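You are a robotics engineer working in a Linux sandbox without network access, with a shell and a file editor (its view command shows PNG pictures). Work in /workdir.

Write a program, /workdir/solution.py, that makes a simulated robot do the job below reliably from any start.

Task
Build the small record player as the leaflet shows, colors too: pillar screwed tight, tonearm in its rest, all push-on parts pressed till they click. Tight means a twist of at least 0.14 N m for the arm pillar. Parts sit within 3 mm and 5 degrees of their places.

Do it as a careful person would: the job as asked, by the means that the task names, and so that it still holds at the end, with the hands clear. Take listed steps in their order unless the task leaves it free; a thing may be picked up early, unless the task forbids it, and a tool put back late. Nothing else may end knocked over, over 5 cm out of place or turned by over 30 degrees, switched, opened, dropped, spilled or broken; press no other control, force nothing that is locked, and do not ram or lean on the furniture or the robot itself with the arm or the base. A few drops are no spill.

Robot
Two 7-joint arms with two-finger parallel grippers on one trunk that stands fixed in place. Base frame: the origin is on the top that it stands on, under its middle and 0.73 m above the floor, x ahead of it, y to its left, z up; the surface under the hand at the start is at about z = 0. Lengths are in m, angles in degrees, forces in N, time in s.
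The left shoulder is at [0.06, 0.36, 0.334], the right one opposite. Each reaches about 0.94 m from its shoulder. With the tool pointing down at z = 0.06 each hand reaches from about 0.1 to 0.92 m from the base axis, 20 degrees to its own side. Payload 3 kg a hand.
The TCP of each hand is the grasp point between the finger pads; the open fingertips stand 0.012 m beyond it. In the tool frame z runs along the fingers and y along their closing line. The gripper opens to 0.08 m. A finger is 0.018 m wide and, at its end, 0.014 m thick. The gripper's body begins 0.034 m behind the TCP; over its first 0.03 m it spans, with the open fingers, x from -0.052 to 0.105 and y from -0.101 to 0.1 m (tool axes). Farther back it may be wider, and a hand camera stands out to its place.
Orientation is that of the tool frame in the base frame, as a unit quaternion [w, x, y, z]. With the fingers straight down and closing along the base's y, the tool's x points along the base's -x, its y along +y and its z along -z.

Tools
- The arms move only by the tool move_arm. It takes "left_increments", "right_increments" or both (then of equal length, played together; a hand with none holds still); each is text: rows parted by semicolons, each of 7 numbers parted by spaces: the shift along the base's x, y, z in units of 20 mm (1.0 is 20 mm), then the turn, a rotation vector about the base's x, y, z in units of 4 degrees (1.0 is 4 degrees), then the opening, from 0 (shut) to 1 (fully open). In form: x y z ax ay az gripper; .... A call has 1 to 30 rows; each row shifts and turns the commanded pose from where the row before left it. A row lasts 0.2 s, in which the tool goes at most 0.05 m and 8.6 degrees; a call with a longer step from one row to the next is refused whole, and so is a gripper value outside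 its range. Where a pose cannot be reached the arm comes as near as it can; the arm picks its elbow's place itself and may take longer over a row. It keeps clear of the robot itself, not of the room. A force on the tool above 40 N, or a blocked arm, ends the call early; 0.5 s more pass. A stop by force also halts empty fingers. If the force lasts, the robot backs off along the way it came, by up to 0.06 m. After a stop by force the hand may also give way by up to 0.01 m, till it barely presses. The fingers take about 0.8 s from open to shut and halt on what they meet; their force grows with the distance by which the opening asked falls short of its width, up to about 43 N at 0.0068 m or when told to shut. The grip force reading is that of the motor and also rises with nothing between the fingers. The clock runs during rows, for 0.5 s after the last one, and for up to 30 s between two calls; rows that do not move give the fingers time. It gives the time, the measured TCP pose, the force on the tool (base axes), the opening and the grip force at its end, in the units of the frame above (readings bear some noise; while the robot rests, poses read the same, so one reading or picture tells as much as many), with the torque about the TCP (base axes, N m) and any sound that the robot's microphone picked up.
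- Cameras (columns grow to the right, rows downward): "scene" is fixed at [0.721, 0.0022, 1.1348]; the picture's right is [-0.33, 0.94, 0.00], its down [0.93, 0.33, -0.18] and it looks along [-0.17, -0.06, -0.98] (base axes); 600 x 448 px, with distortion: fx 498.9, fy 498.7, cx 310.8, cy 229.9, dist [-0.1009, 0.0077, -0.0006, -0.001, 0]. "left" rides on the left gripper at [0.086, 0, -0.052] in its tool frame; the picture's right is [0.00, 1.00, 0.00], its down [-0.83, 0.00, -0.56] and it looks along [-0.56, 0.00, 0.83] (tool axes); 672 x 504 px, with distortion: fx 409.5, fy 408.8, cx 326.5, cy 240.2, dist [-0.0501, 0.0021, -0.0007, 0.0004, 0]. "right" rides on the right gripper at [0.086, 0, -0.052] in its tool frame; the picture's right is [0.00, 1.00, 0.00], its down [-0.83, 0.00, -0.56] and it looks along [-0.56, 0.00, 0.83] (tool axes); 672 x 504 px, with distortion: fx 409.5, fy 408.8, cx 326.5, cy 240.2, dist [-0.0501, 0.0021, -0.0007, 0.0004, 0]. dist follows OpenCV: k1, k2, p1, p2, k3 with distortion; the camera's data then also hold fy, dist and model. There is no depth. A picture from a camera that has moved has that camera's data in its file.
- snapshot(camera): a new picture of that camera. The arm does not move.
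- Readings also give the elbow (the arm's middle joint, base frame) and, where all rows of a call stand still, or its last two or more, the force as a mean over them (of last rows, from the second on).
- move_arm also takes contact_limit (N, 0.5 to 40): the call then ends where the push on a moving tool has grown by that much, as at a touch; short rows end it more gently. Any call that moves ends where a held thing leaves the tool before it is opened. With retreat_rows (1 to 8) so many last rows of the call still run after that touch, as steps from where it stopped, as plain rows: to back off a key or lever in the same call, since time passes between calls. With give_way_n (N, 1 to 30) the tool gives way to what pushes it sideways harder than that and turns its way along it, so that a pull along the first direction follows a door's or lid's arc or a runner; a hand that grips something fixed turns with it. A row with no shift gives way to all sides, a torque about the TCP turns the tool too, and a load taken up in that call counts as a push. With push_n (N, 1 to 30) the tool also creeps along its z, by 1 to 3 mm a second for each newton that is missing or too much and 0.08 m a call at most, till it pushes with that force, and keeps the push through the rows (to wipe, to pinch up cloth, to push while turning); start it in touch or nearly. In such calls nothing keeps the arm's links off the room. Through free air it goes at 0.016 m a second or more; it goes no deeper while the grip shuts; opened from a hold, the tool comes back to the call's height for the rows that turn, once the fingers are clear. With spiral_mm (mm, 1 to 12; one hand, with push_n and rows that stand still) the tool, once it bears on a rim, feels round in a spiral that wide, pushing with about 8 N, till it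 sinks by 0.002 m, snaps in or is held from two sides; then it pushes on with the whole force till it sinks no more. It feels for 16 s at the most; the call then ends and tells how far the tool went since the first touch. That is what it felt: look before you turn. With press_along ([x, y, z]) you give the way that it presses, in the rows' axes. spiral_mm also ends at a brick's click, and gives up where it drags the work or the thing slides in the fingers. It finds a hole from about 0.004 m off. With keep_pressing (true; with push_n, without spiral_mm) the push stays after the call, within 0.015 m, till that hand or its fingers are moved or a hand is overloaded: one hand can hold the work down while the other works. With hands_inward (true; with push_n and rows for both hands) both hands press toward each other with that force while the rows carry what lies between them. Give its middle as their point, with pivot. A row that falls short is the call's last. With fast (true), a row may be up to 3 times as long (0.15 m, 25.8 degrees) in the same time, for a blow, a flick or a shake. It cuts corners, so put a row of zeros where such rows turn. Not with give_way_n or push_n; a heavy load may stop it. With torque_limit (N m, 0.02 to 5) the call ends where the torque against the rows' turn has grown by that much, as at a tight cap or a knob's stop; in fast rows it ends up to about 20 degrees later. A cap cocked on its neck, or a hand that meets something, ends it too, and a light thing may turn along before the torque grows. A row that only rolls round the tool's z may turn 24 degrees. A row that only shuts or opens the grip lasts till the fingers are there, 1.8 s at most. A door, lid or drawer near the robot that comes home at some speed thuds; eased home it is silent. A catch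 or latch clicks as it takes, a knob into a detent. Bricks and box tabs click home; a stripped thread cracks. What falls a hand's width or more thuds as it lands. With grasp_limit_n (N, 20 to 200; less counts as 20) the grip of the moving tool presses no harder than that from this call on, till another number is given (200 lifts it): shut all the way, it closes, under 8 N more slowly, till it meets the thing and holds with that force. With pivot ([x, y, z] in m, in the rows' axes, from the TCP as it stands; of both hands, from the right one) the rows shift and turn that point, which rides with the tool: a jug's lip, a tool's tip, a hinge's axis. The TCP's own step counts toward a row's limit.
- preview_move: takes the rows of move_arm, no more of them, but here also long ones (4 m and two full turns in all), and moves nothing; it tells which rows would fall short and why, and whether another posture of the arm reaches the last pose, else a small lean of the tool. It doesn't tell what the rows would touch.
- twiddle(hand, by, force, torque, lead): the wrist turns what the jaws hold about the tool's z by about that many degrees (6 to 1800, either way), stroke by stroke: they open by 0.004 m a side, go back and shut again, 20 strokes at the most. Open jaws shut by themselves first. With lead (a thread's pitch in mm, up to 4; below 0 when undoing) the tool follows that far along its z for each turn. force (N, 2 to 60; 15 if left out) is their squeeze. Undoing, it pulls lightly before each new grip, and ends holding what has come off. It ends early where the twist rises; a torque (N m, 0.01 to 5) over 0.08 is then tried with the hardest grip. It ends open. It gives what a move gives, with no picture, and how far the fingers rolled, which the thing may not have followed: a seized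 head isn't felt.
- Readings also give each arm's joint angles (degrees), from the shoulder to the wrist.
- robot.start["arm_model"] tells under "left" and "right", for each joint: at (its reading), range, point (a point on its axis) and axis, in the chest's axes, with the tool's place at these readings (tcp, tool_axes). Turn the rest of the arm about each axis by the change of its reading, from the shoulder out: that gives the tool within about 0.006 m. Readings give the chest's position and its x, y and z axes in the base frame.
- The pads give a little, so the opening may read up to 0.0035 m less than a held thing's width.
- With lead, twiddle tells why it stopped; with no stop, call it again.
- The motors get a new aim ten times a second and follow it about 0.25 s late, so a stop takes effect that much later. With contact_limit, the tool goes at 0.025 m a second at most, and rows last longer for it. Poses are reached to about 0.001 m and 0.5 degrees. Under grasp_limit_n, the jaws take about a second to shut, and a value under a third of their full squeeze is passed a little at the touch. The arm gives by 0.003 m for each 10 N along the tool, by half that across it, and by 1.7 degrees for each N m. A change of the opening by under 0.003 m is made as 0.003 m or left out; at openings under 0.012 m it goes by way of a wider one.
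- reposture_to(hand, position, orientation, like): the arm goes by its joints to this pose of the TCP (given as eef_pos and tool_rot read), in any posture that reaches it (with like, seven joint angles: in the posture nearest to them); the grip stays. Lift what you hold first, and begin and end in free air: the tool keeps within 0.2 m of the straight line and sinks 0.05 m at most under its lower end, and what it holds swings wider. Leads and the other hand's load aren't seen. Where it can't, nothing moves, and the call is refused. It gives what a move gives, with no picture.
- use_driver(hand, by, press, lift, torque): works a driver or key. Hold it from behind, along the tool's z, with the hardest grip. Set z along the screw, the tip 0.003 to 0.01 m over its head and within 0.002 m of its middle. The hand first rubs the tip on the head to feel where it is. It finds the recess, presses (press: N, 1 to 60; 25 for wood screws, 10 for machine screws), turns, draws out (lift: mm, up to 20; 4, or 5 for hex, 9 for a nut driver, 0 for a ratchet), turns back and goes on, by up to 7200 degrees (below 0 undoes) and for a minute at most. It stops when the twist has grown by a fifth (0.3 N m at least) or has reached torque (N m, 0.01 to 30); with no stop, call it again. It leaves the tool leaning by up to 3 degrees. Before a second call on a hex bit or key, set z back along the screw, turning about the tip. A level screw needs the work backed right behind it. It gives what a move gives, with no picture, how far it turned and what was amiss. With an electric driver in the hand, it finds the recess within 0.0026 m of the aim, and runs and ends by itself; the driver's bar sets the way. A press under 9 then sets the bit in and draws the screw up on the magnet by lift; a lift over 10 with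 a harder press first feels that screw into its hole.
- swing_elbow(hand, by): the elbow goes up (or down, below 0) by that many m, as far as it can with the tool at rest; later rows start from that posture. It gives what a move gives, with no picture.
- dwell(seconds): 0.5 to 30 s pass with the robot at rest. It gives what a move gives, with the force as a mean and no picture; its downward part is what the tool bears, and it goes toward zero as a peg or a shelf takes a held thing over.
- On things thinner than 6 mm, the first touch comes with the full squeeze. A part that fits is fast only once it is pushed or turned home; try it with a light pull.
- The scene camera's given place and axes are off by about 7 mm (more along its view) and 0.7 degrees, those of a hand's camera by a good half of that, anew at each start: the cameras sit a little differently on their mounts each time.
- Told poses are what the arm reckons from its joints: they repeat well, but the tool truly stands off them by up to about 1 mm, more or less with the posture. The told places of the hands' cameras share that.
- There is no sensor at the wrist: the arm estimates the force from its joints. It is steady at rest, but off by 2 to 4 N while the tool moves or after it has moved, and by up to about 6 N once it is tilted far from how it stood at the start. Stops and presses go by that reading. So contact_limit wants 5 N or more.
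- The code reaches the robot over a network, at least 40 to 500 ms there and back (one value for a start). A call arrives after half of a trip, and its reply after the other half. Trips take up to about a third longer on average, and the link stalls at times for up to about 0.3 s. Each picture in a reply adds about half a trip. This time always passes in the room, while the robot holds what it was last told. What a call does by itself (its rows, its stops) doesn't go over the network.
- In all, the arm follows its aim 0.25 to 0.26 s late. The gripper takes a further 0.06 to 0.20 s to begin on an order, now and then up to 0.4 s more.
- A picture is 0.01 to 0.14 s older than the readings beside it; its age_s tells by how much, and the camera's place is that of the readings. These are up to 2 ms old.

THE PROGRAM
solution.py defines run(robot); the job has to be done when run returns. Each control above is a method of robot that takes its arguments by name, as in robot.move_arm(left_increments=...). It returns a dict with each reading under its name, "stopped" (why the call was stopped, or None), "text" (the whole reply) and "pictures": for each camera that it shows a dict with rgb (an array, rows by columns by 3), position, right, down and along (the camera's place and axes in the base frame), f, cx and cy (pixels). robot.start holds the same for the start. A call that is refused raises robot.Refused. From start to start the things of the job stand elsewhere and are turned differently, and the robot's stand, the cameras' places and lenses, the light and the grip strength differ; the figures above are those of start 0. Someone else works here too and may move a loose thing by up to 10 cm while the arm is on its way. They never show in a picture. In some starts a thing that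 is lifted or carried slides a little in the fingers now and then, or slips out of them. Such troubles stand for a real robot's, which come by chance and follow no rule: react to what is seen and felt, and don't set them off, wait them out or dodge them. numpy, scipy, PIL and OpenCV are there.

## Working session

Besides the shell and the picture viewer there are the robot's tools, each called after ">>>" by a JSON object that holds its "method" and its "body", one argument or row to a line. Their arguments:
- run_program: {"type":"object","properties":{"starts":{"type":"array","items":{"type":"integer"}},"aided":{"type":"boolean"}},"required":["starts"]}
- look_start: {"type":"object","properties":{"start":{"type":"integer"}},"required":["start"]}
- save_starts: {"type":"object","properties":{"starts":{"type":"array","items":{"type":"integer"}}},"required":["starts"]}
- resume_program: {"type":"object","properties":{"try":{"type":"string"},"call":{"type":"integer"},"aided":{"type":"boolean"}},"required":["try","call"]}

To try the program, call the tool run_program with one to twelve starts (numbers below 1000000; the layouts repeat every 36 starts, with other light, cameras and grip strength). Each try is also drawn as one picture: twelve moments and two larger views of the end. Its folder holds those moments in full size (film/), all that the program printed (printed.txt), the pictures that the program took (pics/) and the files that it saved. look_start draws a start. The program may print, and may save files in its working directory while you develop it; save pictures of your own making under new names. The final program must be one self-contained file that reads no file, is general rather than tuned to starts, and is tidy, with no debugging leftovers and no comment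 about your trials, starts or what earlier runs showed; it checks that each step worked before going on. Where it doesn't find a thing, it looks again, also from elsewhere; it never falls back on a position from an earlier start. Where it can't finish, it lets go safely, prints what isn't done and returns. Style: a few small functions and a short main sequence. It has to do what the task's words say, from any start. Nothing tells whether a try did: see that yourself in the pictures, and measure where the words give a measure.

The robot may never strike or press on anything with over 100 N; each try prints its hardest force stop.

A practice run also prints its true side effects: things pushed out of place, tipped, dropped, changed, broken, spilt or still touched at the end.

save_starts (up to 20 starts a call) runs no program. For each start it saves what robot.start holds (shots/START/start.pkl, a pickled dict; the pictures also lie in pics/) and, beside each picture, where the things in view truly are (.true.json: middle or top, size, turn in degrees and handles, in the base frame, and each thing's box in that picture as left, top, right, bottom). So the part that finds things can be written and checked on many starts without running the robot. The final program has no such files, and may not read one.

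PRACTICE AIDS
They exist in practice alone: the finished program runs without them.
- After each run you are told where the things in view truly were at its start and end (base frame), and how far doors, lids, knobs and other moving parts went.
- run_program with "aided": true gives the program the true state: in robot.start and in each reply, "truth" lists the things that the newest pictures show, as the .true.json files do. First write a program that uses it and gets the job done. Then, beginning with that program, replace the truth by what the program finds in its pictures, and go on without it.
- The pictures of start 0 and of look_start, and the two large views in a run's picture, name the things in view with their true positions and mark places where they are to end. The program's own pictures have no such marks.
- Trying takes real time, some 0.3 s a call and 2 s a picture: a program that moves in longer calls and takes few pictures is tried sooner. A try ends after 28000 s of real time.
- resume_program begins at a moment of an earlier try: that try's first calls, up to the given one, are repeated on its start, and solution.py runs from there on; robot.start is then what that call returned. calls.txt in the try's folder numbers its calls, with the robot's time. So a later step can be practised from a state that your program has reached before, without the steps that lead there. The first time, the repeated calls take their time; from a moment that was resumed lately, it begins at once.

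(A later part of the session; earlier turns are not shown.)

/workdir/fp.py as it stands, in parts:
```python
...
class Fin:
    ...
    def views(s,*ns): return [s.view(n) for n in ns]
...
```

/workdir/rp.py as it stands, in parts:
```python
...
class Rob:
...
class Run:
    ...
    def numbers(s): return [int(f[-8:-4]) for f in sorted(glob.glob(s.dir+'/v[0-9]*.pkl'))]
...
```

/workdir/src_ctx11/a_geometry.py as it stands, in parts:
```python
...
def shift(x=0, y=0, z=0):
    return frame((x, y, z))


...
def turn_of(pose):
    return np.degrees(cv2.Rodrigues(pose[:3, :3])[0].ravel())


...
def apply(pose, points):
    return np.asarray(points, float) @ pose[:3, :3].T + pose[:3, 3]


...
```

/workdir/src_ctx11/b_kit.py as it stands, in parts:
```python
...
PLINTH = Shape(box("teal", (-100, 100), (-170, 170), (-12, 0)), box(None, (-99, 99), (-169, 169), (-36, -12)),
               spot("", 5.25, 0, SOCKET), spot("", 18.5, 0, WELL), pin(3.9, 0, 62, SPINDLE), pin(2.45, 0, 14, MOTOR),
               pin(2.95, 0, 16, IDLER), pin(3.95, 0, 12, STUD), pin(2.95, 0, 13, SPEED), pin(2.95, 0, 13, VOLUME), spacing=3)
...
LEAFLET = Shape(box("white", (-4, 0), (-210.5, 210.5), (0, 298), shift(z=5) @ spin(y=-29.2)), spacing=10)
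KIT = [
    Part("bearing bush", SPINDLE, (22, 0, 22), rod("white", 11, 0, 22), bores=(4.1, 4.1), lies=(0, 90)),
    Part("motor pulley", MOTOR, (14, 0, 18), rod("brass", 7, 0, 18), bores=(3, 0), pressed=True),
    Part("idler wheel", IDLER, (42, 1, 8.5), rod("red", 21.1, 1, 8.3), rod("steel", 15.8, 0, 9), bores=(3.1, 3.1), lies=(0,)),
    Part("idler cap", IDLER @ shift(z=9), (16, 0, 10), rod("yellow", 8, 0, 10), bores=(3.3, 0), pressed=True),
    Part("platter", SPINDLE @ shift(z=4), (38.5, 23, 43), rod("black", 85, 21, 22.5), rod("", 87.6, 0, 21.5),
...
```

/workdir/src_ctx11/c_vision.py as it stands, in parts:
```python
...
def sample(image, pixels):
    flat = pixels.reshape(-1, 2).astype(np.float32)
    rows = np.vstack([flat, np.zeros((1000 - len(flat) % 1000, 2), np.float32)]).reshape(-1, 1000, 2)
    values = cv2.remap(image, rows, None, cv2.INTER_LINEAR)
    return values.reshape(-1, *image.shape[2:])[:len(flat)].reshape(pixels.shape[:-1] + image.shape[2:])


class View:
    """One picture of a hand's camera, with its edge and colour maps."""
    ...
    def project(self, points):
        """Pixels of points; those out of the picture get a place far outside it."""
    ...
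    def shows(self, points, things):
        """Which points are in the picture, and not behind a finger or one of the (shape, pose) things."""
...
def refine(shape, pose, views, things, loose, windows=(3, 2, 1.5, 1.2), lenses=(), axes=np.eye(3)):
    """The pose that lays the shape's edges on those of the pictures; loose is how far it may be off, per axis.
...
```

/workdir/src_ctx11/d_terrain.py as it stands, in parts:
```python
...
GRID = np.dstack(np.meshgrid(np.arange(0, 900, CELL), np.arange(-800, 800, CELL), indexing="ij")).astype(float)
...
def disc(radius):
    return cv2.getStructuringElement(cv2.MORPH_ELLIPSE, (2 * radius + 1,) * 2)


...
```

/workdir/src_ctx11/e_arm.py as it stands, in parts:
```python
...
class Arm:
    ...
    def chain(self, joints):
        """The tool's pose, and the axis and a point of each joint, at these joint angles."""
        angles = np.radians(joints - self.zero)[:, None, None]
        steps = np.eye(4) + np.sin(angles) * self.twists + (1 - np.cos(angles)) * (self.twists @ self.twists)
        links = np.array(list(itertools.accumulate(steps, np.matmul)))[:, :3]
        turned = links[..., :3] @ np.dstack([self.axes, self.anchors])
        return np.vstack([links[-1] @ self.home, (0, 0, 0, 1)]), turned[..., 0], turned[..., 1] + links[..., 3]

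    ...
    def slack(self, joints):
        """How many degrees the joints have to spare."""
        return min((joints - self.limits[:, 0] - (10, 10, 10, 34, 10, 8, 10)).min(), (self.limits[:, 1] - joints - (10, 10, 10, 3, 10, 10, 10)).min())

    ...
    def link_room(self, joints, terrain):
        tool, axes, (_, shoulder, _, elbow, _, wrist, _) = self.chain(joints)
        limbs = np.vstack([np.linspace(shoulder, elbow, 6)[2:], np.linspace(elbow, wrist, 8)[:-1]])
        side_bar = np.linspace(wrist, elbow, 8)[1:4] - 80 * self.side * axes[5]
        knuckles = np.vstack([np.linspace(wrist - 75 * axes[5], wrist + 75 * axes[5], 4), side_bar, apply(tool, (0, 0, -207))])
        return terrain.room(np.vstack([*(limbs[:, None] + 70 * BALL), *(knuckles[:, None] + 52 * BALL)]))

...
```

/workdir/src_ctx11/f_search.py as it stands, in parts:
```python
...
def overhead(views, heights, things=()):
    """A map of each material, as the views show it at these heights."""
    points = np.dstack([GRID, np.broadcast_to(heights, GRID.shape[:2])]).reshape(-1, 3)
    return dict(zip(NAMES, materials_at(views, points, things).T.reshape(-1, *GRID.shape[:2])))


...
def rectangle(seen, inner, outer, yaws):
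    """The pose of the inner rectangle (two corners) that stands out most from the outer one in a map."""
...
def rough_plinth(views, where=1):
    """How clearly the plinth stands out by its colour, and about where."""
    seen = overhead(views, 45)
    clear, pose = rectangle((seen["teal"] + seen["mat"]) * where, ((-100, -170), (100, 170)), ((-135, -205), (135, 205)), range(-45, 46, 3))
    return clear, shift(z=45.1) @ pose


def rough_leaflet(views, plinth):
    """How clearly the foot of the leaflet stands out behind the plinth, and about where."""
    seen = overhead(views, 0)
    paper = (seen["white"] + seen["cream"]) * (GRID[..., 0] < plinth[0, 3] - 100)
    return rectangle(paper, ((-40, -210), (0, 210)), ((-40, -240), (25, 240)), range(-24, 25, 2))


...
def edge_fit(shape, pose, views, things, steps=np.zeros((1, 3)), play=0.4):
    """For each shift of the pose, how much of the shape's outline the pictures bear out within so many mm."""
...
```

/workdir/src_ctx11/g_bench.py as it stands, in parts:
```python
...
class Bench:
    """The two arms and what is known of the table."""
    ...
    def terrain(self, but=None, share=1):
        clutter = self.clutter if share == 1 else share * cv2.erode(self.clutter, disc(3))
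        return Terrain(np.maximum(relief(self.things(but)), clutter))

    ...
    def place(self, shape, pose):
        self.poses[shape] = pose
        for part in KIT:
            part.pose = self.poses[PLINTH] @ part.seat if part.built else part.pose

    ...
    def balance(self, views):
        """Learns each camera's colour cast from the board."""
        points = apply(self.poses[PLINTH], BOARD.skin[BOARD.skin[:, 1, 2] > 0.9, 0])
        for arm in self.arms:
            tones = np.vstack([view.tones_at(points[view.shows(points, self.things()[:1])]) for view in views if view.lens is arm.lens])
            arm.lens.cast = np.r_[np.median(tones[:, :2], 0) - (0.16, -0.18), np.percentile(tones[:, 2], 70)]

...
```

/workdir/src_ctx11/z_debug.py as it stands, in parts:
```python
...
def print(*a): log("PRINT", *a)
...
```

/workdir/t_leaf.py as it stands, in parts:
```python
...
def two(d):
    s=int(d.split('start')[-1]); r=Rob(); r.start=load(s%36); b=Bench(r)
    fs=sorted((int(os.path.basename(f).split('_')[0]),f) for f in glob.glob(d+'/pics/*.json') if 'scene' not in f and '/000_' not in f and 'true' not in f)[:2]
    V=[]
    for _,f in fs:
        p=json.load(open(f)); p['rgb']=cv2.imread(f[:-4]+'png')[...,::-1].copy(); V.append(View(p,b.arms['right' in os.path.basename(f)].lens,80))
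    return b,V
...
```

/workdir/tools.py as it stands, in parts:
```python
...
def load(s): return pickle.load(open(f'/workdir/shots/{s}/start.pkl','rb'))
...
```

View /workdir/tmp/m.png

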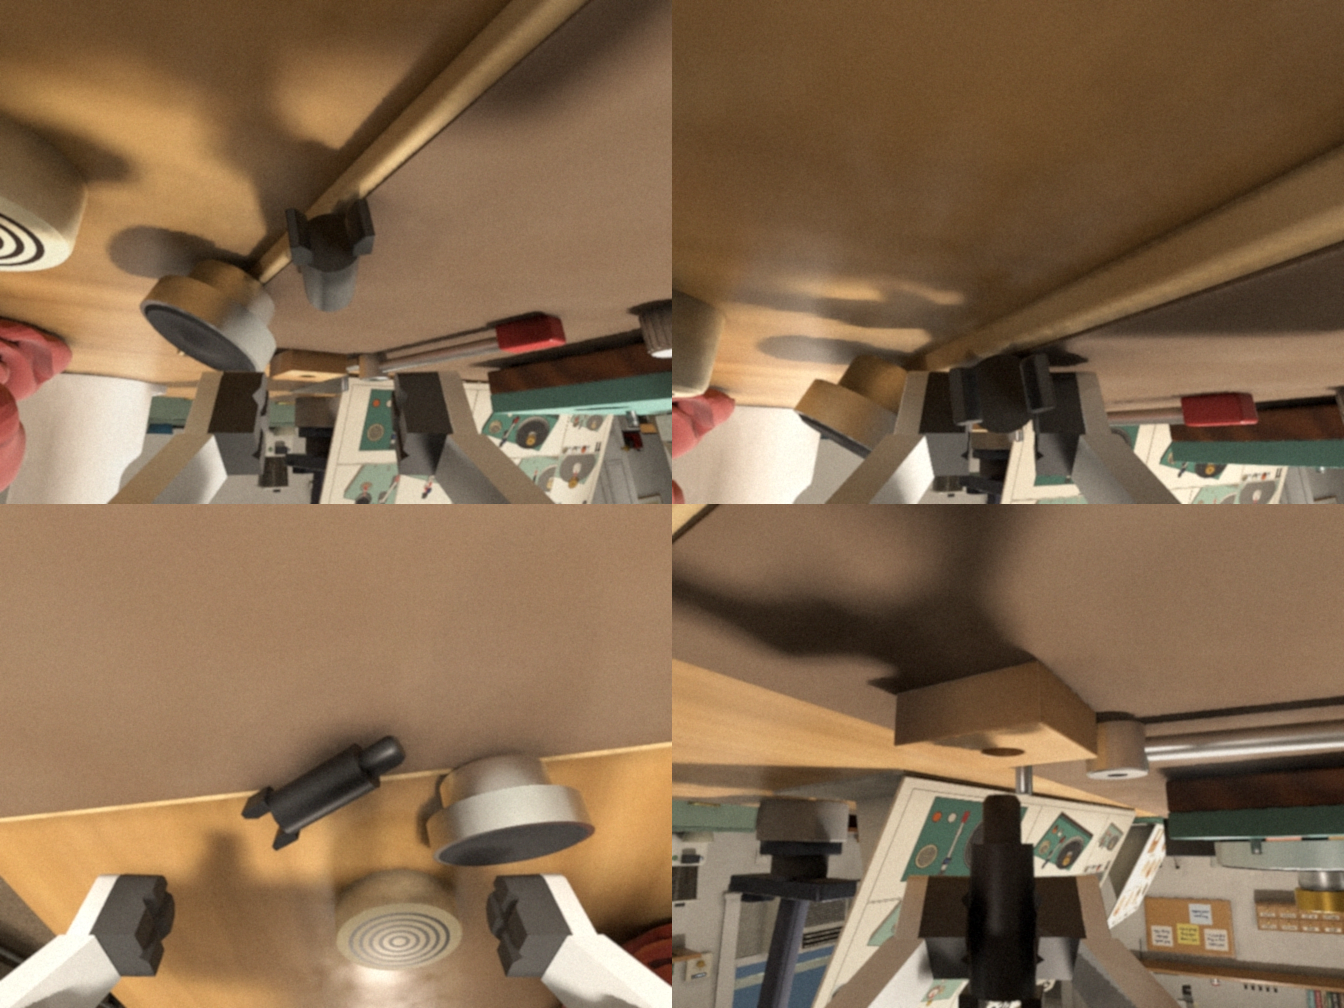

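```bash
cd /workdir && cat > solution.py <<'E'
def run(robot):
    print(robot.start["text"])
    for camera in ("scene", "left", "right"):
        robot.snapshot(camera=camera)
    print(robot.dwell(seconds=1)["text"])
E
cat runs/034_start340/printed.txt
```

```text
Trying again: the left arm did not get where it was sent: stopped in row 3 (left hand): the arm was blocked; the commanded pose is now the measured one
Trying again: the left arm did not get where it was sent: stopped (left hand): the held thing left the tool; the commanded pose is now the measured one
```

>>> {"method": "resume_program", "body": {
  "try": "034_start340",
  "call": 314
}}

```text
start 340: the program ran to its end; ended at 691 s after 4 calls; force stops 0; side effects: rp rest is still touched; picture: runs/035_start340/film.png
truly, at the start (base frame, m): idler wheel middle [0.693, -0.275, 0.014], turned 179.0 degrees; bearing bush middle [0.663, -0.442, 0.02], turned -98.0 degrees; player platter middle [0.436, -0.437, 0.031], turned -92.0 degrees; record weight middle [0.568, -0.377, 0.018], turned -5.0 degrees; kit tonearm middle [0.459, 0.173, 0.02], turned 82.0 degrees; counterweight middle [0.673, 0.199, 0.016], turned -51.0 degrees; speaker unit middle [0.506, 0.309, 0.019], turned 164.0 degrees; idler cap middle [0.663, -0.496, 0.014], turned 132.0 degrees; arm pillar middle [0.698, 0.114, 0.023], turned 116.0 degrees; arm rest middle [0.562, 0.292, 0.017], turned 118.0 degrees; pivot cap middle [0.709, 0.268, 0.016], turned -149.0 degrees; speaker grille middle [0.543, 0.386, 0.009], turned -6.0 degrees; ribbed knob middle [0.572, 0.117, 0.019], turned -109.0 degrees; ribbed knob middle [0.706, -0.082, 0.019], turned 132.0 degrees; player plinth middle [0.516,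 -0.1, 0.058], turned 90.0 degrees; brown project board middle [0.531, -0.1, 0.012], turned 90.0 degrees
truly, at the end (base frame, m): player platter middle [0.517, -0.172, 0.07], turned -90.0 degrees; record weight middle [0.516, -0.172, 0.101], turned 2.0 degrees; kit tonearm middle [0.459, 0.173, 0.02], turned 82.0 degrees; counterweight middle [0.673, 0.199, 0.016], turned -51.0 degrees; speaker unit middle [0.506, 0.309, 0.019], turned 165.0 degrees; arm pillar middle [0.698, 0.114, 0.023], turned 116.0 degrees; arm rest middle [0.394, 0.219, 0.063], turned 120.0 degrees; pivot cap middle [0.709, 0.268, 0.016], turned -149.0 degrees; speaker grille middle [0.543, 0.386, 0.009], turned -6.0 degrees; ribbed knob middle [0.572, 0.117, 0.019], turned -109.0 degrees; ribbed knob middle [0.706, -0.082, 0.019], turned 132.0 degrees; red shorts middle [0.346, 0.479, 0.034], its own corners (two of the hem, then the upper outer ends) [[0.392, 0.469, 0.001], [0.383, 0.598, 0.001], [0.279, 0.597, 0.005], [0.253, 0.449, 0.002]], the middle of its top edge [0.326, 0.555, 0.001], 18% lying open; address label middle [0.41, -0.61, 0.077], turned 90.0 degrees; label feeder middle [0.384, -0.61, 0.04], turned 90.0 degrees; player plinth middle [0.516, -0.1, 0.058], turned 90.0 degrees; brown project board middle [0.531, -0.1, 0.012], turned 90.0 degrees
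time_s: 687.0
left_eef_pos: [0.3867, 0.2157, 0.0713]
left_tool_rot: [-0.092, 0.85, 0.156, 0.494]
left_wrist_force: [-0.3, -0.4, 2.5]
left_wrist_torque: [0.11, -0.08, 0.14]
left_gripper_width: 0.0148
left_finger_force: 31.8
left_joint angles: [32.3, 12.9, 10.5, 161.9, -113.3, 60.2, -6.9]
left_elbow: [0.1782, 0.2669, 0.6241]
right_eef_pos: [0.3301, -0.6199, 0.35]
right_tool_rot: [-0.001, 0.0, 1.0, 0.001]
right_wrist_force: [1.4, 1.5, 1.6]
right_wrist_torque: [-0.14, 0.17, -0.03]
right_gripper_width: 0.0799
right_finger_force: 0.0
right_joint angles: [-42.1, -31.6, -1.7, 146.9, -0.9, 64.9, -43.0]
right_elbow: [-0.0122, -0.2979, 0.6459]
left joints allow a turn about the tool's z of: [200.0, -120.0]
the left wrist leant on something, up to 25 N
chest position: [-0.0, 0.0001, 0.3339]
chest axes: [[1.0, 0.0, 0.0], [0.0, 1.0, 0.0], [0.0, 0.0, 1.0]]
stops so far: 1
stopped in row 3 (left hand): the arm was blocked; the commanded pose is now the measured one
time_s: 690.9
left_eef_pos: [0.3866, 0.2155, 0.0713]
left_tool_rot: [-0.092, 0.85, 0.155, 0.495]
left_wrist_force: [-0.3, 0.2, 3.0]
left_mean force: [-0.33, -0.03, 2.87]
left_wrist_torque: [0.1, -0.05, 0.06]
left_gripper_width: 0.0148
left_finger_force: 32.1
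left_joint angles: [32.3, 12.9, 10.5, 161.9, -113.3, 60.2, -6.9]
left_elbow: [0.1782, 0.2669, 0.6241]
right_eef_pos: [0.3302, -0.6198, 0.35]
right_tool_rot: [-0.001, 0.0, 1.0, 0.001]
right_wrist_force: [1.5, 1.5, 1.6]
right_mean force: [1.45, 1.46, 1.58]
right_wrist_torque: [-0.13, 0.19, -0.04]
right_gripper_width: 0.0799
right_finger_force: 0.0
right_joint angles: [-42.1, -31.6, -1.7, 146.9, -0.9, 64.9, -43.0]
right_elbow: [-0.0122, -0.2979, 0.6459]
chest position: [-0.0, 0.0001, 0.3339]
chest axes: [[1.0, 0.0, 0.0], [0.0, 1.0, 0.0], [0.0, 0.0, 1.0]]
stops so far: 1
```

```bash
cd /workdir && cp final_v6.py solution.py && cmp solution.py runs/034_start340/solution.py && echo restored; ls -d runs/035*; ls runs/035*/pics | tail -8
```

```text
restored
runs/035_start340
358_scene.json
358_scene.png
359_left.json
359_left.png
360_right.json
360_right.png
```

```bash
cd /workdir && export OMP_NUM_THREADS=1 OPENBLAS_NUM_THREADS=1 && cat > t_b340.py <<'E'
from fp import *
s=Fin('034_start340'); b=s.b; arm=b.arms[0]
j=np.array([32.3, 12.9, 10.5, 161.9, -113.3, 60.2, -6.9])
tool,axes,anch=arm.chain(j)
print('limits',arm.limits.tolist()); print(tool.round(2)); print(anch.round(0)); print(axes.round(2))
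print('slack',arm.slack(j),'link_room',arm.link_room(j,b.terrain()))
for k,p in b.poses.items(): print(p[:3,3].round(1))
d='runs/035_start340/pics/'
ims=[cv2.imread(d+n) for n in ('358_scene.png','360_right.png','359_left.png')]
sc=cv2.resize(ims[0][0:250,250:583],(672,504),interpolation=cv2.INTER_CUBIC)
cv2.imwrite('tmp/m.png',np.hstack([sc,ims[2]]))
E
python t_b340.py
```

```text
limits [[-164.0, 164.0], [-99.0, 99.0], [-164.0, 164.0], [6.0, 174.0], [-164.0, 164.0], [-33.0, 179.0], [-209.0, 119.0]]
[[  0.46   0.36   0.81 386.55]
 [  0.17  -0.93   0.31 215.24]
 [  0.87  -0.    -0.49  71.47]
 [  0.     0.     0.     1.  ]]
[[ 60. 360. 334.]
 [ 60. 360. 334.]
 [120. 322. 642.]
 [178. 267. 624.]
 [255. 176. 250.]
 [255. 176. 250.]
 [305. 184. 121.]]
[[ 0.    0.   -1.  ]
 [ 0.53  0.85  0.  ]
 [-0.19  0.12 -0.97]
 [ 0.68  0.74 -0.04]
 [-0.04  0.09  0.99]
 [ 0.41 -0.91  0.1 ]
 [-0.81 -0.31  0.49]]
slack 9.099999999999994 link_room 24
[ 515.8 -101.3   45. ]
[ 337.7 -312.2   -0. ]
[ 515.8 -101.3   45. ]
[395.4 218.6  22. ]
```

View /workdir/tmp/m.png

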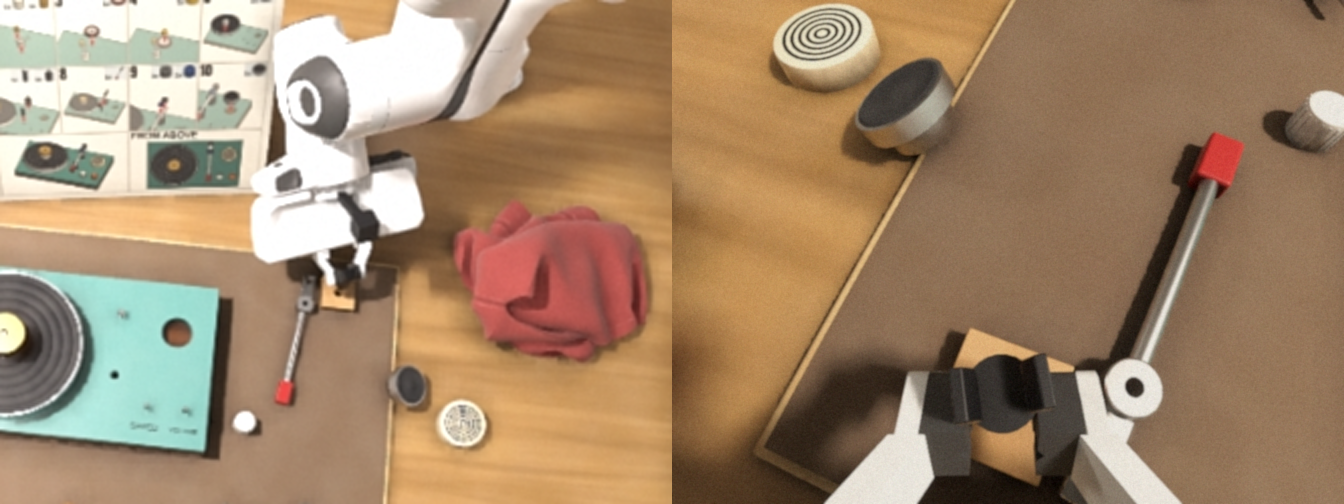

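```bash
cd /workdir && export OMP_NUM_THREADS=1 OPENBLAS_NUM_THREADS=1 && cat t_leaf.py && nproc && cat > t_leaf2.py <<'E'
from fp import *
import sys
from multiprocessing import Pool
class L(Fin):
    def __init__(s,d):
        s.dir=d; s.start=int(d.split('start')[-1]); r=Rob(); r.start=load(s.start%36); s.b=Bench(r)
        s.files={int(os.path.basename(f).split('_')[0]):f for f in glob.glob(s.dir+'/pics/*.json') if 'scene' not in f and '/000_' not in f}
        s.numbers=sorted(s.files)
def one(d):
    s=L(d); b=s.b; views=s.views(*s.numbers[:2])
    for p in KIT: p.pose=None
    c,plinth=rough_plinth(views); b.place(PLINTH,plinth); b.balance(views)
    clear,pose=rough_leaflet(views,plinth)
    return '%s plinth %s clear %.2f leaflet-plinth %s yaw %.0f'%(d[5:],plinth[:2,3],clear,(pose-plinth)[:2,3],turn_of(pose)[2])
if __name__=='__main__':
    with Pool(4) as p:
        for l in p.imap(one,sorted(sum((glob.glob('runs/%s_start*'%r) for r in sys.argv[1:]),[]))): print(l,flush=True)
E
python t_leaf2.py 034 033 025 023
```

```text
from fp import *
from multiprocessing import Pool
def two(d):
    s=int(d.split('start')[-1]); r=Rob(); r.start=load(s%36); b=Bench(r)
    fs=sorted((int(os.path.basename(f).split('_')[0]),f) for f in glob.glob(d+'/pics/*.json') if 'scene' not in f and '/000_' not in f and 'true' not in f)[:2]
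    V=[]
    for _,f in fs:
        p=json.load(open(f)); p['rgb']=cv2.imread(f[:-4]+'png')[...,::-1].copy(); V.append(View(p,b.arms['right' in os.path.basename(f)].lens,80))
    return b,V
def job(d):
    try:
        for p in KIT: p.pose=None
        b,V=two(d); clear,pl=rough_plinth(V); b.place(PLINTH,pl); b.balance(V); m=overhead(V,0)
    except Exception as e: return d+' '+repr(e)
    out='%s L%2d %.2f '%(d[5:],int(d.split('start')[-1])%36,clear)
    behind=GRID[...,0]<pl[0,3]-100
    for W in (m['white'],m['white']*behind,(m['white']+m['cream'])*behind):
        c,L=rectangle(W,((-40,-210),(0,210)),((-40,-240),(25,240)),range(-24,25,2)); out+='| %.2f %4d %4d %3d '%(c,*(L-pl)[:2,3],turn_of(L)[2].round())
    return out
if __name__=='__main__':
    ds=sorted(glob.glob('runs/01[3-9]_*')+glob.glob('runs/02*_*'),key=lambda d:int(d.split('start')[-1])%36)
    with Pool(4) as P:
        for o in P.imap(job,ds): print(o,flush=True)
1
023_start303 plinth [514.  50.] clear 0.90 leaflet-plinth [-202.   48.] yaw 4
023_start305 plinth [566.  42.] clear 0.95 leaflet-plinth [-216.    4.] yaw 0
023_start307 plinth [516.   0.] clear 0.93 leaflet-plinth [-212.  -42.] yaw 0
023_start309 plinth [562.  54.] clear 0.91 leaflet-plinth [-198.  -80.] yaw -2
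023_start311 plinth [560. 104.] clear 0.82 leaflet-plinth [-208.  -20.] yaw 2
023_start313 plinth [512.   2.] clear 0.90 leaflet-plinth [-208.   22.] yaw 2
023_start315 plinth [566.  52.] clear 0.84 leaflet-plinth [-208.  122.] yaw -2
023_start317 plinth [516.  52.] clear 0.85 leaflet-plinth [-204.  -66.] yaw -4
023_start319 plinth [ 560. -148.] clear 0.74 leaflet-plinth [-216.  -84.] yaw 4
023_start321 plinth [566. -54.] clear 0.92 leaflet-plinth [-232.  -16.] yaw 12
025_start304 plinth [ 518. -102.] clear 0.89 leaflet-plinth [-208.   16.] yaw 6
025_start306 plinth [514.  -4.] clear 0.78 leaflet-plinth [-196. -102.] yaw 0
025_start308 plinth [514.   2.] clear 0.95 leaflet-plinth [-222.   -2.] yaw 2
025_start310 plinth [512. -98.] clear 0.86 leaflet-plinth [-206.   16.] yaw 4
025_start312 plinth [566.  54.] clear 0.70 leaflet-plinth [-212.   32.] yaw 0
025_start314 plinth [514.   0.] clear 0.88 leaflet-plinth [-230.   16.] yaw -4
025_start316 plinth [516.  50.] clear 0.93 leaflet-plinth [-224.    4.] yaw 0
025_start318 plinth [518.   0.] clear 0.92 leaflet-plinth [-216.  -22.] yaw 8
025_start320 plinth [ 510. -110.] clear 0.88 leaflet-plinth [-224.   24.] yaw -10
025_start322 plinth [ 464. -100.] clear 0.97 leaflet-plinth [-208.   64.] yaw 0
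033_start323 plinth [514.  -2.] clear 0.89 leaflet-plinth [-224.   90.] yaw 6
033_start324 plinth [460. -52.] clear 0.86 leaflet-plinth [-194.   -8.] yaw -2
033_start325 plinth [516. -98.] clear 0.95 leaflet-plinth [-226.   58.] yaw 0
033_start326 plinth [516.  -4.] clear 0.92 leaflet-plinth [-208.   32.] yaw 4
033_start327 plinth [514.   4.] clear 0.93 leaflet-plinth [-202.  -76.] yaw 2
033_start328 plinth [516.  -2.] clear 0.93 leaflet-plinth [-222.   -4.] yaw -4
033_start329 plinth [ 574. -100.] clear 0.74 leaflet-plinth [-210. -102.] yaw 0
033_start330 plinth [560.  56.] clear 0.78 leaflet-plinth [-220.   24.] yaw 2
033_start331 plinth [514.   2.] clear 0.91 leaflet-plinth [-216.   40.] yaw -4
033_start332 plinth [514.  46.] clear 0.82 leaflet-plinth [-190.   32.] yaw 0
034_start333 plinth [518.   4.] clear 0.82 leaflet-plinth [-232.  -26.] yaw 4
034_start334 plinth [512.  58.] clear 0.86 leaflet-plinth [-206.  -36.] yaw 0
034_start335 plinth [510.  -4.] clear 0.87 leaflet-plinth [-216.   20.] yaw -10
034_start336 plinth [514.  -2.] clear 0.86 leaflet-plinth [-230.  -10.] yaw -8
034_start337 plinth [520.  -4.] clear 0.90 leaflet-plinth [-212.   -8.] yaw -4
034_start338 plinth [514.   0.] clear 1.00 leaflet-plinth [-228.  -10.] yaw 0
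034_start339 plinth [514.  46.] clear 0.83 leaflet-plinth [-200.   48.] yaw 4
034_start340 plinth [ 514. -104.] clear 0.67 leaflet-plinth [-174. -208.] yaw 8
034_start341 plinth [562.  48.] clear 0.81 leaflet-plinth [-214.    2.] yaw 0
034_start342 plinth [510.  -2.] clear 0.79 leaflet-plinth [-202. -100.] yaw 2
```

```bash
cd /workdir && export OMP_NUM_THREADS=1 OPENBLAS_NUM_THREADS=1 && cat > t_leaf3.py <<'E'
from t_leaf2 import *
s=L(glob.glob('runs/%s*'%sys.argv[1])[0]); b=s.b; views=s.views(*s.numbers[:2])
c,plinth=rough_plinth(views); b.place(PLINTH,plinth); b.balance(views)
clear,pose=rough_leaflet(views,plinth)
ims=[]
for v in views:
    im=v.picture['rgb'][...,::-1].copy()
    for p in v.project(apply(pose,LEAFLET.corners)): cv2.circle(im,tuple(int(x) for x in p),2,(0,0,255),-1)
    ims.append(im)
seen=overhead(views,0)
m=np.dstack([seen['white'],seen['cream'],seen['wood']])
m=(np.clip(m,0,1)*255).astype(np.uint8)
pts=np.dstack([GRID,np.zeros(GRID.shape[:2])]).reshape(-1,3)
rgb=np.zeros((len(pts),3)); w=np.zeros(len(pts))
for v in views:
    ok=v.shows(pts,()); rgb[ok]+=sample(v.picture['rgb'].astype(np.float32),v.project(pts[ok]))[:,::-1]; w[ok]+=1
rgb=(rgb/np.maximum(w,1)[:,None]).reshape(*GRID.shape[:2],3).astype(np.uint8)
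low=np.hstack([cv2.resize(x,(672,378)) for x in (m,rgb)])
cv2.imwrite('tmp/m.png',np.vstack([np.hstack(ims),low]))
E
python t_leaf3.py 034_start340
```

```text
(no output)
```

View /workdir/tmp/m.png

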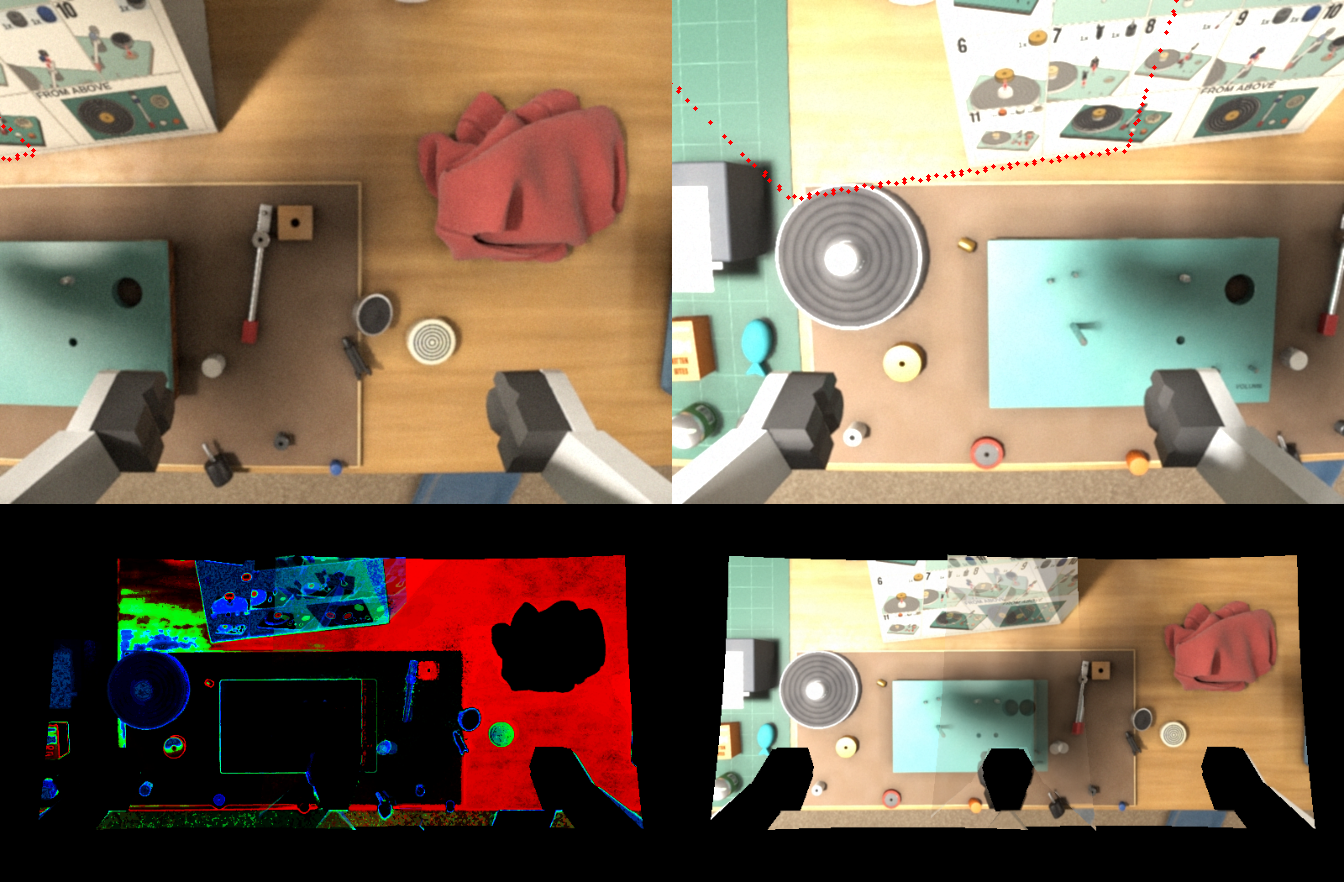

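```bash
cd /workdir && export OMP_NUM_THREADS=1 OPENBLAS_NUM_THREADS=1 && cat > t_leaf4.py <<'E'
from t_leaf import *
import sys,time
def job(a):
    d,gain=a
    try:
        for p in KIT: p.pose=None
        b,V=two(d)
        if gain!=1:
            k=int(d.split('start')[-1])%2
            V[k]=View(dict(V[k].picture,rgb=np.clip(V[k].picture['rgb']*gain,0,255).astype(np.uint8)),V[k].lens,80)
        c,pl=rough_plinth(V); b.place(PLINTH,pl); b.balance(V); clear,foot=rough_leaflet(V,pl)
    except Exception as e: return d+' '+repr(e)
    t=time.time()
    P=[refine(LEAFLET,foot@shift(y=a),V,(),(8,12,0.01,0.01,0.01,2),(12,8,5,3)) for a in range(-240,241,20)]
    F=np.array([edge_fit(LEAFLET,p,V,(),play=1.5)[0] for p in P]); k=F.argmax()
    other=max(f for f,p in zip(F,P) if norm((p-P[k])[:3,3])>25)
    return '%s L%2d pl %.2f clear %.2f rough %4d %4d %3d | edges %4d %4d %5.1f fit %.2f next %.2f moved %3d %.1fs'%(d[5:],int(d.split('start')[-1])%36,c,clear,*(foot-pl)[:2,3],turn_of(foot)[2].round(),*(P[k]-pl)[:2,3],turn_of(P[k])[2],F[k],other,norm((P[k]-foot)[:3,3]),time.time()-t)
if __name__=='__main__':
    ds=sorted(sum((glob.glob('runs/%s_start*'%r) for r in sys.argv[2:]),[]),key=lambda d:int(d.split('start')[-1])%36)
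    for d in ds: print(job((d,float(sys.argv[1]))),flush=True)
E
timeout 560 python t_leaf4.py 1 034 033 025 023 020 | tee tmp/leaf4_1.txt
```

```text
033_start324 L 0 pl 0.89 clear 0.86 rough -194   -8  -2 | edges -197   -7  -0.0 fit 0.87 next 0.64 moved   3 0.2s
020_start288 L 0 pl 0.91 clear 0.99 rough -200  -10   0 | edges -200  -10  -0.1 fit 0.92 next 0.69 moved   0 0.3s
033_start325 L 1 pl 0.88 clear 0.95 rough -226   58   0 | edges -227   56   1.1 fit 0.81 next 0.56 moved   2 0.3s
020_start289 L 1 pl 0.87 clear 0.81 rough -218   56  -2 | edges -222   58  -0.1 fit 0.84 next 0.56 moved   5 0.2s
033_start326 L 2 pl 0.85 clear 0.92 rough -208   32   4 | edges -208   36   5.0 fit 0.77 next 0.57 moved   4 0.3s
033_start327 L 3 pl 0.84 clear 0.93 rough -202  -76   2 | edges -205  -62   3.0 fit 0.53 next 0.52 moved  13 0.2s
033_start328 L 4 pl 0.88 clear 0.93 rough -222   -4  -4 | edges -222   -6  -2.9 fit 0.82 next 0.63 moved   2 0.3s
020_start292 L 4 pl 0.88 clear 0.97 rough -222   -6  -4 | edges -223  -13  -2.5 fit 0.78 next 0.61 moved   7 0.2s
033_start329 L 5 pl 0.75 clear 0.74 rough -210 -102   0 | edges -215  -88   0.6 fit 0.70 next 0.49 moved  14 0.2s
033_start330 L 6 pl 0.78 clear 0.78 rough -220   24   2 | edges -219   22   2.3 fit 0.77 next 0.59 moved   1 0.2s
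020_start294 L 6 pl 0.80 clear 0.82 rough -224   28   2 | edges -224   27   2.2 fit 0.79 next 0.59 moved   1 0.2s
033_start331 L 7 pl 0.87 clear 0.91 rough -216   40  -4 | edges -216   36  -4.4 fit 0.72 next 0.54 moved   3 0.2s
020_start295 L 7 pl 0.81 clear 0.89 rough -216   42  -6 | edges -216   42  -4.9 fit 0.78 next 0.62 moved   0 0.2s
033_start332 L 8 pl 0.87 clear 0.82 rough -190   32   0 | edges -191   30  -0.2 fit 0.70 next 0.57 moved   2 0.2s
034_start333 L 9 pl 0.83 clear 0.82 rough -232  -26   4 | edges -232  -14   5.5 fit 0.64 next 0.62 moved  11 0.2s
020_start297 L 9 pl 0.85 clear 0.91 rough -224  -20   6 | edges -227  -23   6.8 fit 0.55 next 0.44 moved   5 0.2s
034_start334 L10 pl 0.79 clear 0.86 rough -206  -36   0 | edges -209  -28   0.2 fit 0.64 next 0.47 moved   7 0.2s
020_start298 L10 pl 0.88 clear 0.85 rough -212  -36   0 | edges -214  -24   0.4 fit 0.82 next 0.65 moved  11 0.2s
034_start335 L11 pl 0.82 clear 0.87 rough -216   20 -10 | edges -220    9  -9.2 fit 0.64 next 0.53 moved  11 0.2s
020_start299 L11 pl 0.91 clear 0.94 rough -222   16 -10 | edges -222   12  -9.1 fit 0.83 next 0.58 moved   3 0.2s
034_start336 L12 pl 0.87 clear 0.86 rough -230  -10  -8 | edges -232   -9  -6.6 fit 0.71 next 0.54 moved   2 0.2s
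034_start337 L13 pl 0.79 clear 0.90 rough -212   -8  -4 | edges -223 -174  -2.9 fit 0.49 next 0.45 moved 166 0.2s
020_start301 L13 pl 0.83 clear 0.81 rough -208  -12  -2 | edges -211  -13  -1.9 fit 0.63 next 0.46 moved   3 0.2s
034_start338 L14 pl 0.87 clear 1.00 rough -228  -10   0 | edges -229  -14   0.1 fit 0.83 next 0.63 moved   4 0.2s
020_start302 L14 pl 0.89 clear 0.91 rough -226   -8   0 | edges -227  -13  -0.0 fit 0.86 next 0.65 moved   5 0.2s
034_start339 L15 pl 0.83 clear 0.83 rough -200   48   4 | edges -201   45   4.5 fit 0.78 next 0.61 moved   2 0.2s
023_start303 L15 pl 0.88 clear 0.90 rough -202   48   4 | edges -200   49   3.9 fit 0.77 next 0.61 moved   2 0.2s
034_start340 L16 pl 0.87 clear 0.67 rough -174 -208   8 | edges -209   18   7.4 fit 0.80 next 0.56 moved 229 0.2s
025_start304 L16 pl 0.88 clear 0.89 rough -208   16   6 | edges -208   15   6.6 fit 0.85 next 0.58 moved   1 0.2s
034_start341 L17 pl 0.80 clear 0.81 rough -214    2   0 | edges -216    2   0.4 fit 0.84 next 0.65 moved   2 0.3s
023_start305 L17 pl 0.61 clear 0.95 rough -216    4   0 | edges -218   20   0.3 fit 0.67 next 0.61 moved  16 0.2s
034_start342 L18 pl 0.87 clear 0.79 rough -202 -100   2 | edges -202  -98   3.1 fit 0.92 next 0.58 moved   1 0.2s
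025_start306 L18 pl 0.78 clear 0.78 rough -196 -102   0 | edges -203  -97   2.9 fit 0.76 next 0.46 moved   8 0.2s
023_start307 L19 pl 0.88 clear 0.93 rough -212  -42   0 | edges -214  -41   1.3 fit 0.83 next 0.65 moved   2 0.2s
025_start308 L20 pl 0.88 clear 0.95 rough -222   -2   2 | edges -220   -7   3.0 fit 0.78 next 0.63 moved   5 0.2s
023_start309 L21 pl 0.79 clear 0.91 rough -198  -80  -2 | edges -198  -81  -0.8 fit 0.79 next 0.63 moved   1 0.2s
025_start310 L22 pl 0.87 clear 0.86 rough -206   16   4 | edges -205   18   4.9 fit 0.92 next 0.61 moved   2 0.2s
023_start311 L23 pl 0.77 clear 0.82 rough -208  -20   2 | edges -208  -21   1.3 fit 0.83 next 0.59 moved   1 0.2s
025_start312 L24 pl 0.76 clear 0.70 rough -212   32   0 | edges -217   33   0.7 fit 0.81 next 0.62 moved   5 0.3s
023_start313 L25 pl 0.83 clear 0.90 rough -208   22   2 | edges -209   22   2.1 fit 0.76 next 0.61 moved   2 0.2s
025_start314 L26 pl 0.87 clear 0.88 rough -230   16  -4 | edges -232    4  -1.7 fit 0.71 next 0.57 moved  11 0.2s
023_start315 L27 pl 0.73 clear 0.84 rough -208  122  -2 | edges -209  117  -1.1 fit 0.77 next 0.53 moved   5 0.2s
025_start316 L28 pl 0.86 clear 0.93 rough -224    4   0 | edges -225    9   1.7 fit 0.72 next 0.59 moved   5 0.2s
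023_start317 L29 pl 0.84 clear 0.85 rough -204  -66  -4 | edges -207  -74  -3.5 fit 0.74 next 0.60 moved   8 0.2s
025_start318 L30 pl 0.92 clear 0.92 rough -216  -22   8 | edges -217  -27   8.7 fit 0.79 next 0.63 moved   6 0.2s
023_start319 L31 pl 0.78 clear 0.74 rough -216  -84   4 | edges -216  -87   4.5 fit 0.87 next 0.51 moved   3 0.2s
025_start320 L32 pl 0.84 clear 0.88 rough -224   24 -10 | edges -225   25  -9.3 fit 0.90 next 0.59 moved   2 0.2s
023_start321 L33 pl 0.78 clear 0.92 rough -232  -16  12 | edges -232  -13  12.8 fit 0.89 next 0.58 moved   2 0.2s
025_start322 L34 pl 0.92 clear 0.97 rough -208   64   0 | edges -210   61   0.7 fit 0.79 next 0.66 moved   3 0.2s
033_start323 L35 pl 0.89 clear 0.89 rough -224   90   6 | edges -223   87   6.0 fit 0.72 next 0.61 moved   2 0.2s
```

```bash
cd /workdir && export OMP_NUM_THREADS=1 OPENBLAS_NUM_THREADS=1 && cat > t_leaf5.py <<'E'
from t_leaf import *
import sys,time,collections
T=collections.defaultdict(list)
for l in open('tmp/leaf4_1.txt'):
    if 'start340' in l: continue
    T[int(l.split(' L')[1][:2])].append([float(v) for v in l.split('rough')[1].split()[:3]])
T={k:np.mean(v,0) for k,v in T.items()}
def prep(d,gain):
    for p in KIT: p.pose=None
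    b,V=two(d)
    for k in range(2):
        g=gain[(k+int(d.split('start')[-1]))%2]
        if g!=1: V[k]=View(dict(V[k].picture,rgb=np.clip(V[k].picture['rgb']*g,0,255).astype(np.uint8)),V[k].lens,80)
    c,pl=rough_plinth(V); b.place(PLINTH,pl); b.balance(V)
    return b,V,c,pl
def variants(V,pl):
    m=overhead(V,0); behind=GRID[...,0]<pl[0,3]-100; paper=(m['white']+m['cream'])*behind
    ink=m['teal']+m['mat']
    yield 'old',paper
    yield 'teal',paper*cv2.dilate(cv2.blur(ink,(3,3))*behind,disc(15))
    yield 'plus',(paper+ink)*behind
    yield 'plusnear',(paper+ink)*behind*cv2.dilate(cv2.blur(ink,(3,3))*behind,disc(15))
if __name__=='__main__':
    ds=sorted(sum((glob.glob('runs/%s_start*'%r) for r in sys.argv[2:]),[]),key=lambda d:int(d.split('start')[-1])%36)
    for d in ds:
        b,V,c,pl=prep(d,eval(sys.argv[1])); L=int(d.split('start')[-1])%36; out='%s L%2d pl %.2f'%(d[5:],L,c)
        for name,W in variants(V,pl):
            clear,P=rectangle(W,((-40,-210),(0,210)),((-40,-240),(25,240)),range(-24,25,2))
            e=np.r_[(P-pl)[:2,3],turn_of(P)[2]]-T[L]
            out+=' |%s %.2f %4d %4d %3d%s'%(name,clear,*e,'*' if abs(e[0])>15 or abs(e[1])>25 or abs(e[2])>4 else ' ')
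        print(out,flush=True)
E
timeout 280 python t_leaf5.py "(1,1)" 034 033 > tmp/l5a.txt; timeout 280 python t_leaf5.py "(1.45,1)" 034 033 > tmp/l5b.txt; cut -c5- tmp/l5a.txt; echo; cut -c5- tmp/l5b.txt
```

```text
start324 L 0 pl 0.89 |old 0.86    3    1   0  |teal 0.70    3    1   0  |plus 1.08    3    1   0  |plusnear 0.92    1   -1   0 
start325 L 1 pl 0.88 |old 0.95   -4    1   1  |teal 0.71   -4    1   1  |plus 1.16   -4    1   1  |plusnear 0.91   -4    1   1 
start326 L 2 pl 0.85 |old 0.92    0    0   0  |teal 0.73    0   -2   0  |plus 1.12    0    0   0  |plusnear 0.92    0   -2   0 
start327 L 3 pl 0.84 |old 0.93    0    0   0  |teal 0.71    0    0   0  |plus 1.12    0    0   0  |plusnear 0.89    0    0   0 
start328 L 4 pl 0.88 |old 0.93    0    1   0  |teal 0.74   -2   -1   0  |plus 1.12    0    1   0  |plusnear 0.92   -2   -1   0 
start329 L 5 pl 0.75 |old 0.74    0    0   0  |teal 0.65    0    2   0  |plus 0.97    0    2   0  |plusnear 0.87    0    4   0 
start330 L 6 pl 0.78 |old 0.78    2   -2   0  |teal 0.67    2   -2   0  |plus 1.01    2   -2   0  |plusnear 0.89    2   -4   0 
start331 L 7 pl 0.87 |old 0.91    0   -1   1  |teal 0.66    0   -1   1  |plus 1.10   -2   -3   1  |plusnear 0.84   -2   -3   1 
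start332 L 8 pl 0.87 |old 0.82    0    0   0  |teal 0.65    0   -2   0  |plus 1.02    0    0   0  |plusnear 0.84   -4   -2   0 
start333 L 9 pl 0.83 |old 0.82   -4   -3  -1  |teal 0.63   -4   -3  -1  |plus 1.03   -4   -3  -1  |plusnear 0.83   -4   -5  -1 
start334 L10 pl 0.79 |old 0.86    3    0   0  |teal 0.66    3    4   0  |plus 1.04    3    0   0  |plusnear 0.83    3    4   0 
start335 L11 pl 0.82 |old 0.87    3    2   0  |teal 0.68    3   -2   0  |plus 1.08    3    2   0  |plusnear 0.87    1   -2   0 
start336 L12 pl 0.87 |old 0.86    0    0   0  |teal 0.67    0    4   0  |plus 1.06    0    4   0  |plusnear 0.86   -2    0   0 
start337 L13 pl 0.79 |old 0.90   -2    2   0  |teal 0.67   -4    4   1  |plus 1.07   -4    4   1  |plusnear 0.84   -4    4   1 
start338 L14 pl 0.87 |old 1.00   -1   -1   0  |teal 0.73   -1   -1   0  |plus 1.18   -1   -1   0  |plusnear 0.89   -1   -1   0 
start339 L15 pl 0.83 |old 0.83    1    0   0  |teal 0.66    1   -2   0  |plus 1.02    1    0   0  |plusnear 0.84   -1   -2   0 
start340 L16 pl 0.87 |old 0.67   34 -224   1* |teal 0.51    0   14   0  |plus 0.83    0   14   0  |plusnear 0.71    0   12   0 
start341 L17 pl 0.80 |old 0.81    1   -1   0  |teal 0.58    1   -1   0  |plus 0.99    1   -1   0  |plusnear 0.74   -1   -1   0 
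start342 L18 pl 0.87 |old 0.79   -3    1   0  |teal 0.71   -3    1   0  |plus 1.05   -3    1   0  |plusnear 0.96   -5    1   0 
start323 L35 pl 0.89 |old 0.89    0    0   0  |teal 0.65    0   -2   0  |plus 1.08    0    0   0  |plusnear 0.83    0   -2   0 

start324 L 0 pl 0.86 |old 0.79    3    1   0  |teal 0.65    3    1   0  |plus 1.04    3    1   0  |plusnear 0.88    1    1   0 
start325 L 1 pl 0.87 |old 0.70    0   -1   1  |teal 0.54    0   -1   1  |plus 0.90    0   -1   1  |plusnear 0.73    0   -1   1 
start326 L 2 pl 0.85 |old 0.92    0   -2   0  |teal 0.74    0   -4   0  |plus 1.14    0   -2   0  |plusnear 0.94    0   -4   0 
start327 L 3 pl 0.84 |old 0.85    0   -2   0  |teal 0.68    0   -2   0  |plus 1.04    0   -2   0  |plusnear 0.86    0   -2   0 
start328 L 4 pl 0.88 |old 0.79    0   -1   0  |teal 0.62   -2   -3   0  |plus 1.04   -2   -1   0  |plusnear 0.86   -2   -3   0 
start329 L 5 pl 0.76 |old 0.35   34 -114  11* |teal 0.35    0   26   0* |plus 0.64    0   38   0* |plusnear 0.66    0   24   0 
start330 L 6 pl 0.77 |old 0.76    2   -2   0  |teal 0.65    2   -2   0  |plus 0.99    2   -2   0  |plusnear 0.88    2   -4   0 
start331 L 7 pl 0.87 |old 0.81    0   -3   1  |teal 0.63    0   -3   1  |plus 1.04    0   -1   1  |plusnear 0.83    0   -1   1 
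start332 L 8 pl 0.87 |old 0.59    2    0   0  |teal 0.51    2    2   0  |plus 0.86    0    0   0  |plusnear 0.78    0    2   0 
start333 L 9 pl 0.83 |old 0.79   -2   -5  -1  |teal 0.60   -2   -1   0  |plus 0.99   -2   -1   0  |plusnear 0.79   -2   -1   0 
start334 L10 pl 0.79 |old 0.86    5    0   0  |teal 0.66    5    4   0  |plus 1.03    5    0   0  |plusnear 0.83    5    4   0 
start335 L11 pl 0.82 |old 0.62  -87   14   0* |teal 0.42    7   16   0  |plus 0.73    7   16   0  |plusnear 0.61    7   18   0 
start336 L12 pl 0.87 |old 0.74    0    4   0  |teal 0.58   -2    0   0  |plus 0.97   -2    0   0  |plusnear 0.80   -2    2   0 
start337 L13 pl 0.79 |old 0.70   -2    6   1  |teal 0.55   -2    2   1  |plus 0.88   -4    6   1  |plusnear 0.71   -4    2   1 
start338 L14 pl 0.87 |old 0.85   -1   -1   0  |teal 0.68   -1   -1   0  |plus 1.02   -1   -1   0  |plusnear 0.85   -1   -1   0 
start339 L15 pl 0.83 |old 0.80    1    0   0  |teal 0.65    1   -2   0  |plus 1.00    1    0   0  |plusnear 0.83   -1   -2   0 
start340 L16 pl 0.83 |old 0.69   34 -224   1* |teal 0.35    0   18   0  |plus 0.75   34 -378 -11* |plusnear 0.56    0   16   0 
start341 L17 pl 0.80 |old 0.77    1    1   0  |teal 0.57    1   -3   0  |plus 0.96    1    1   0  |plusnear 0.74   -1   -3   0 
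start342 L18 pl 0.86 |old 0.63   -1    1   0  |teal 0.57   -1    1   0  |plus 0.90   -3    1   0  |plusnear 0.84   -3    1   0 
start323 L35 pl 0.89 |old 0.87    0    0   0  |teal 0.64    0   -2   0  |plus 1.07    0    0   0  |plusnear 0.83    0   -2   0 
```

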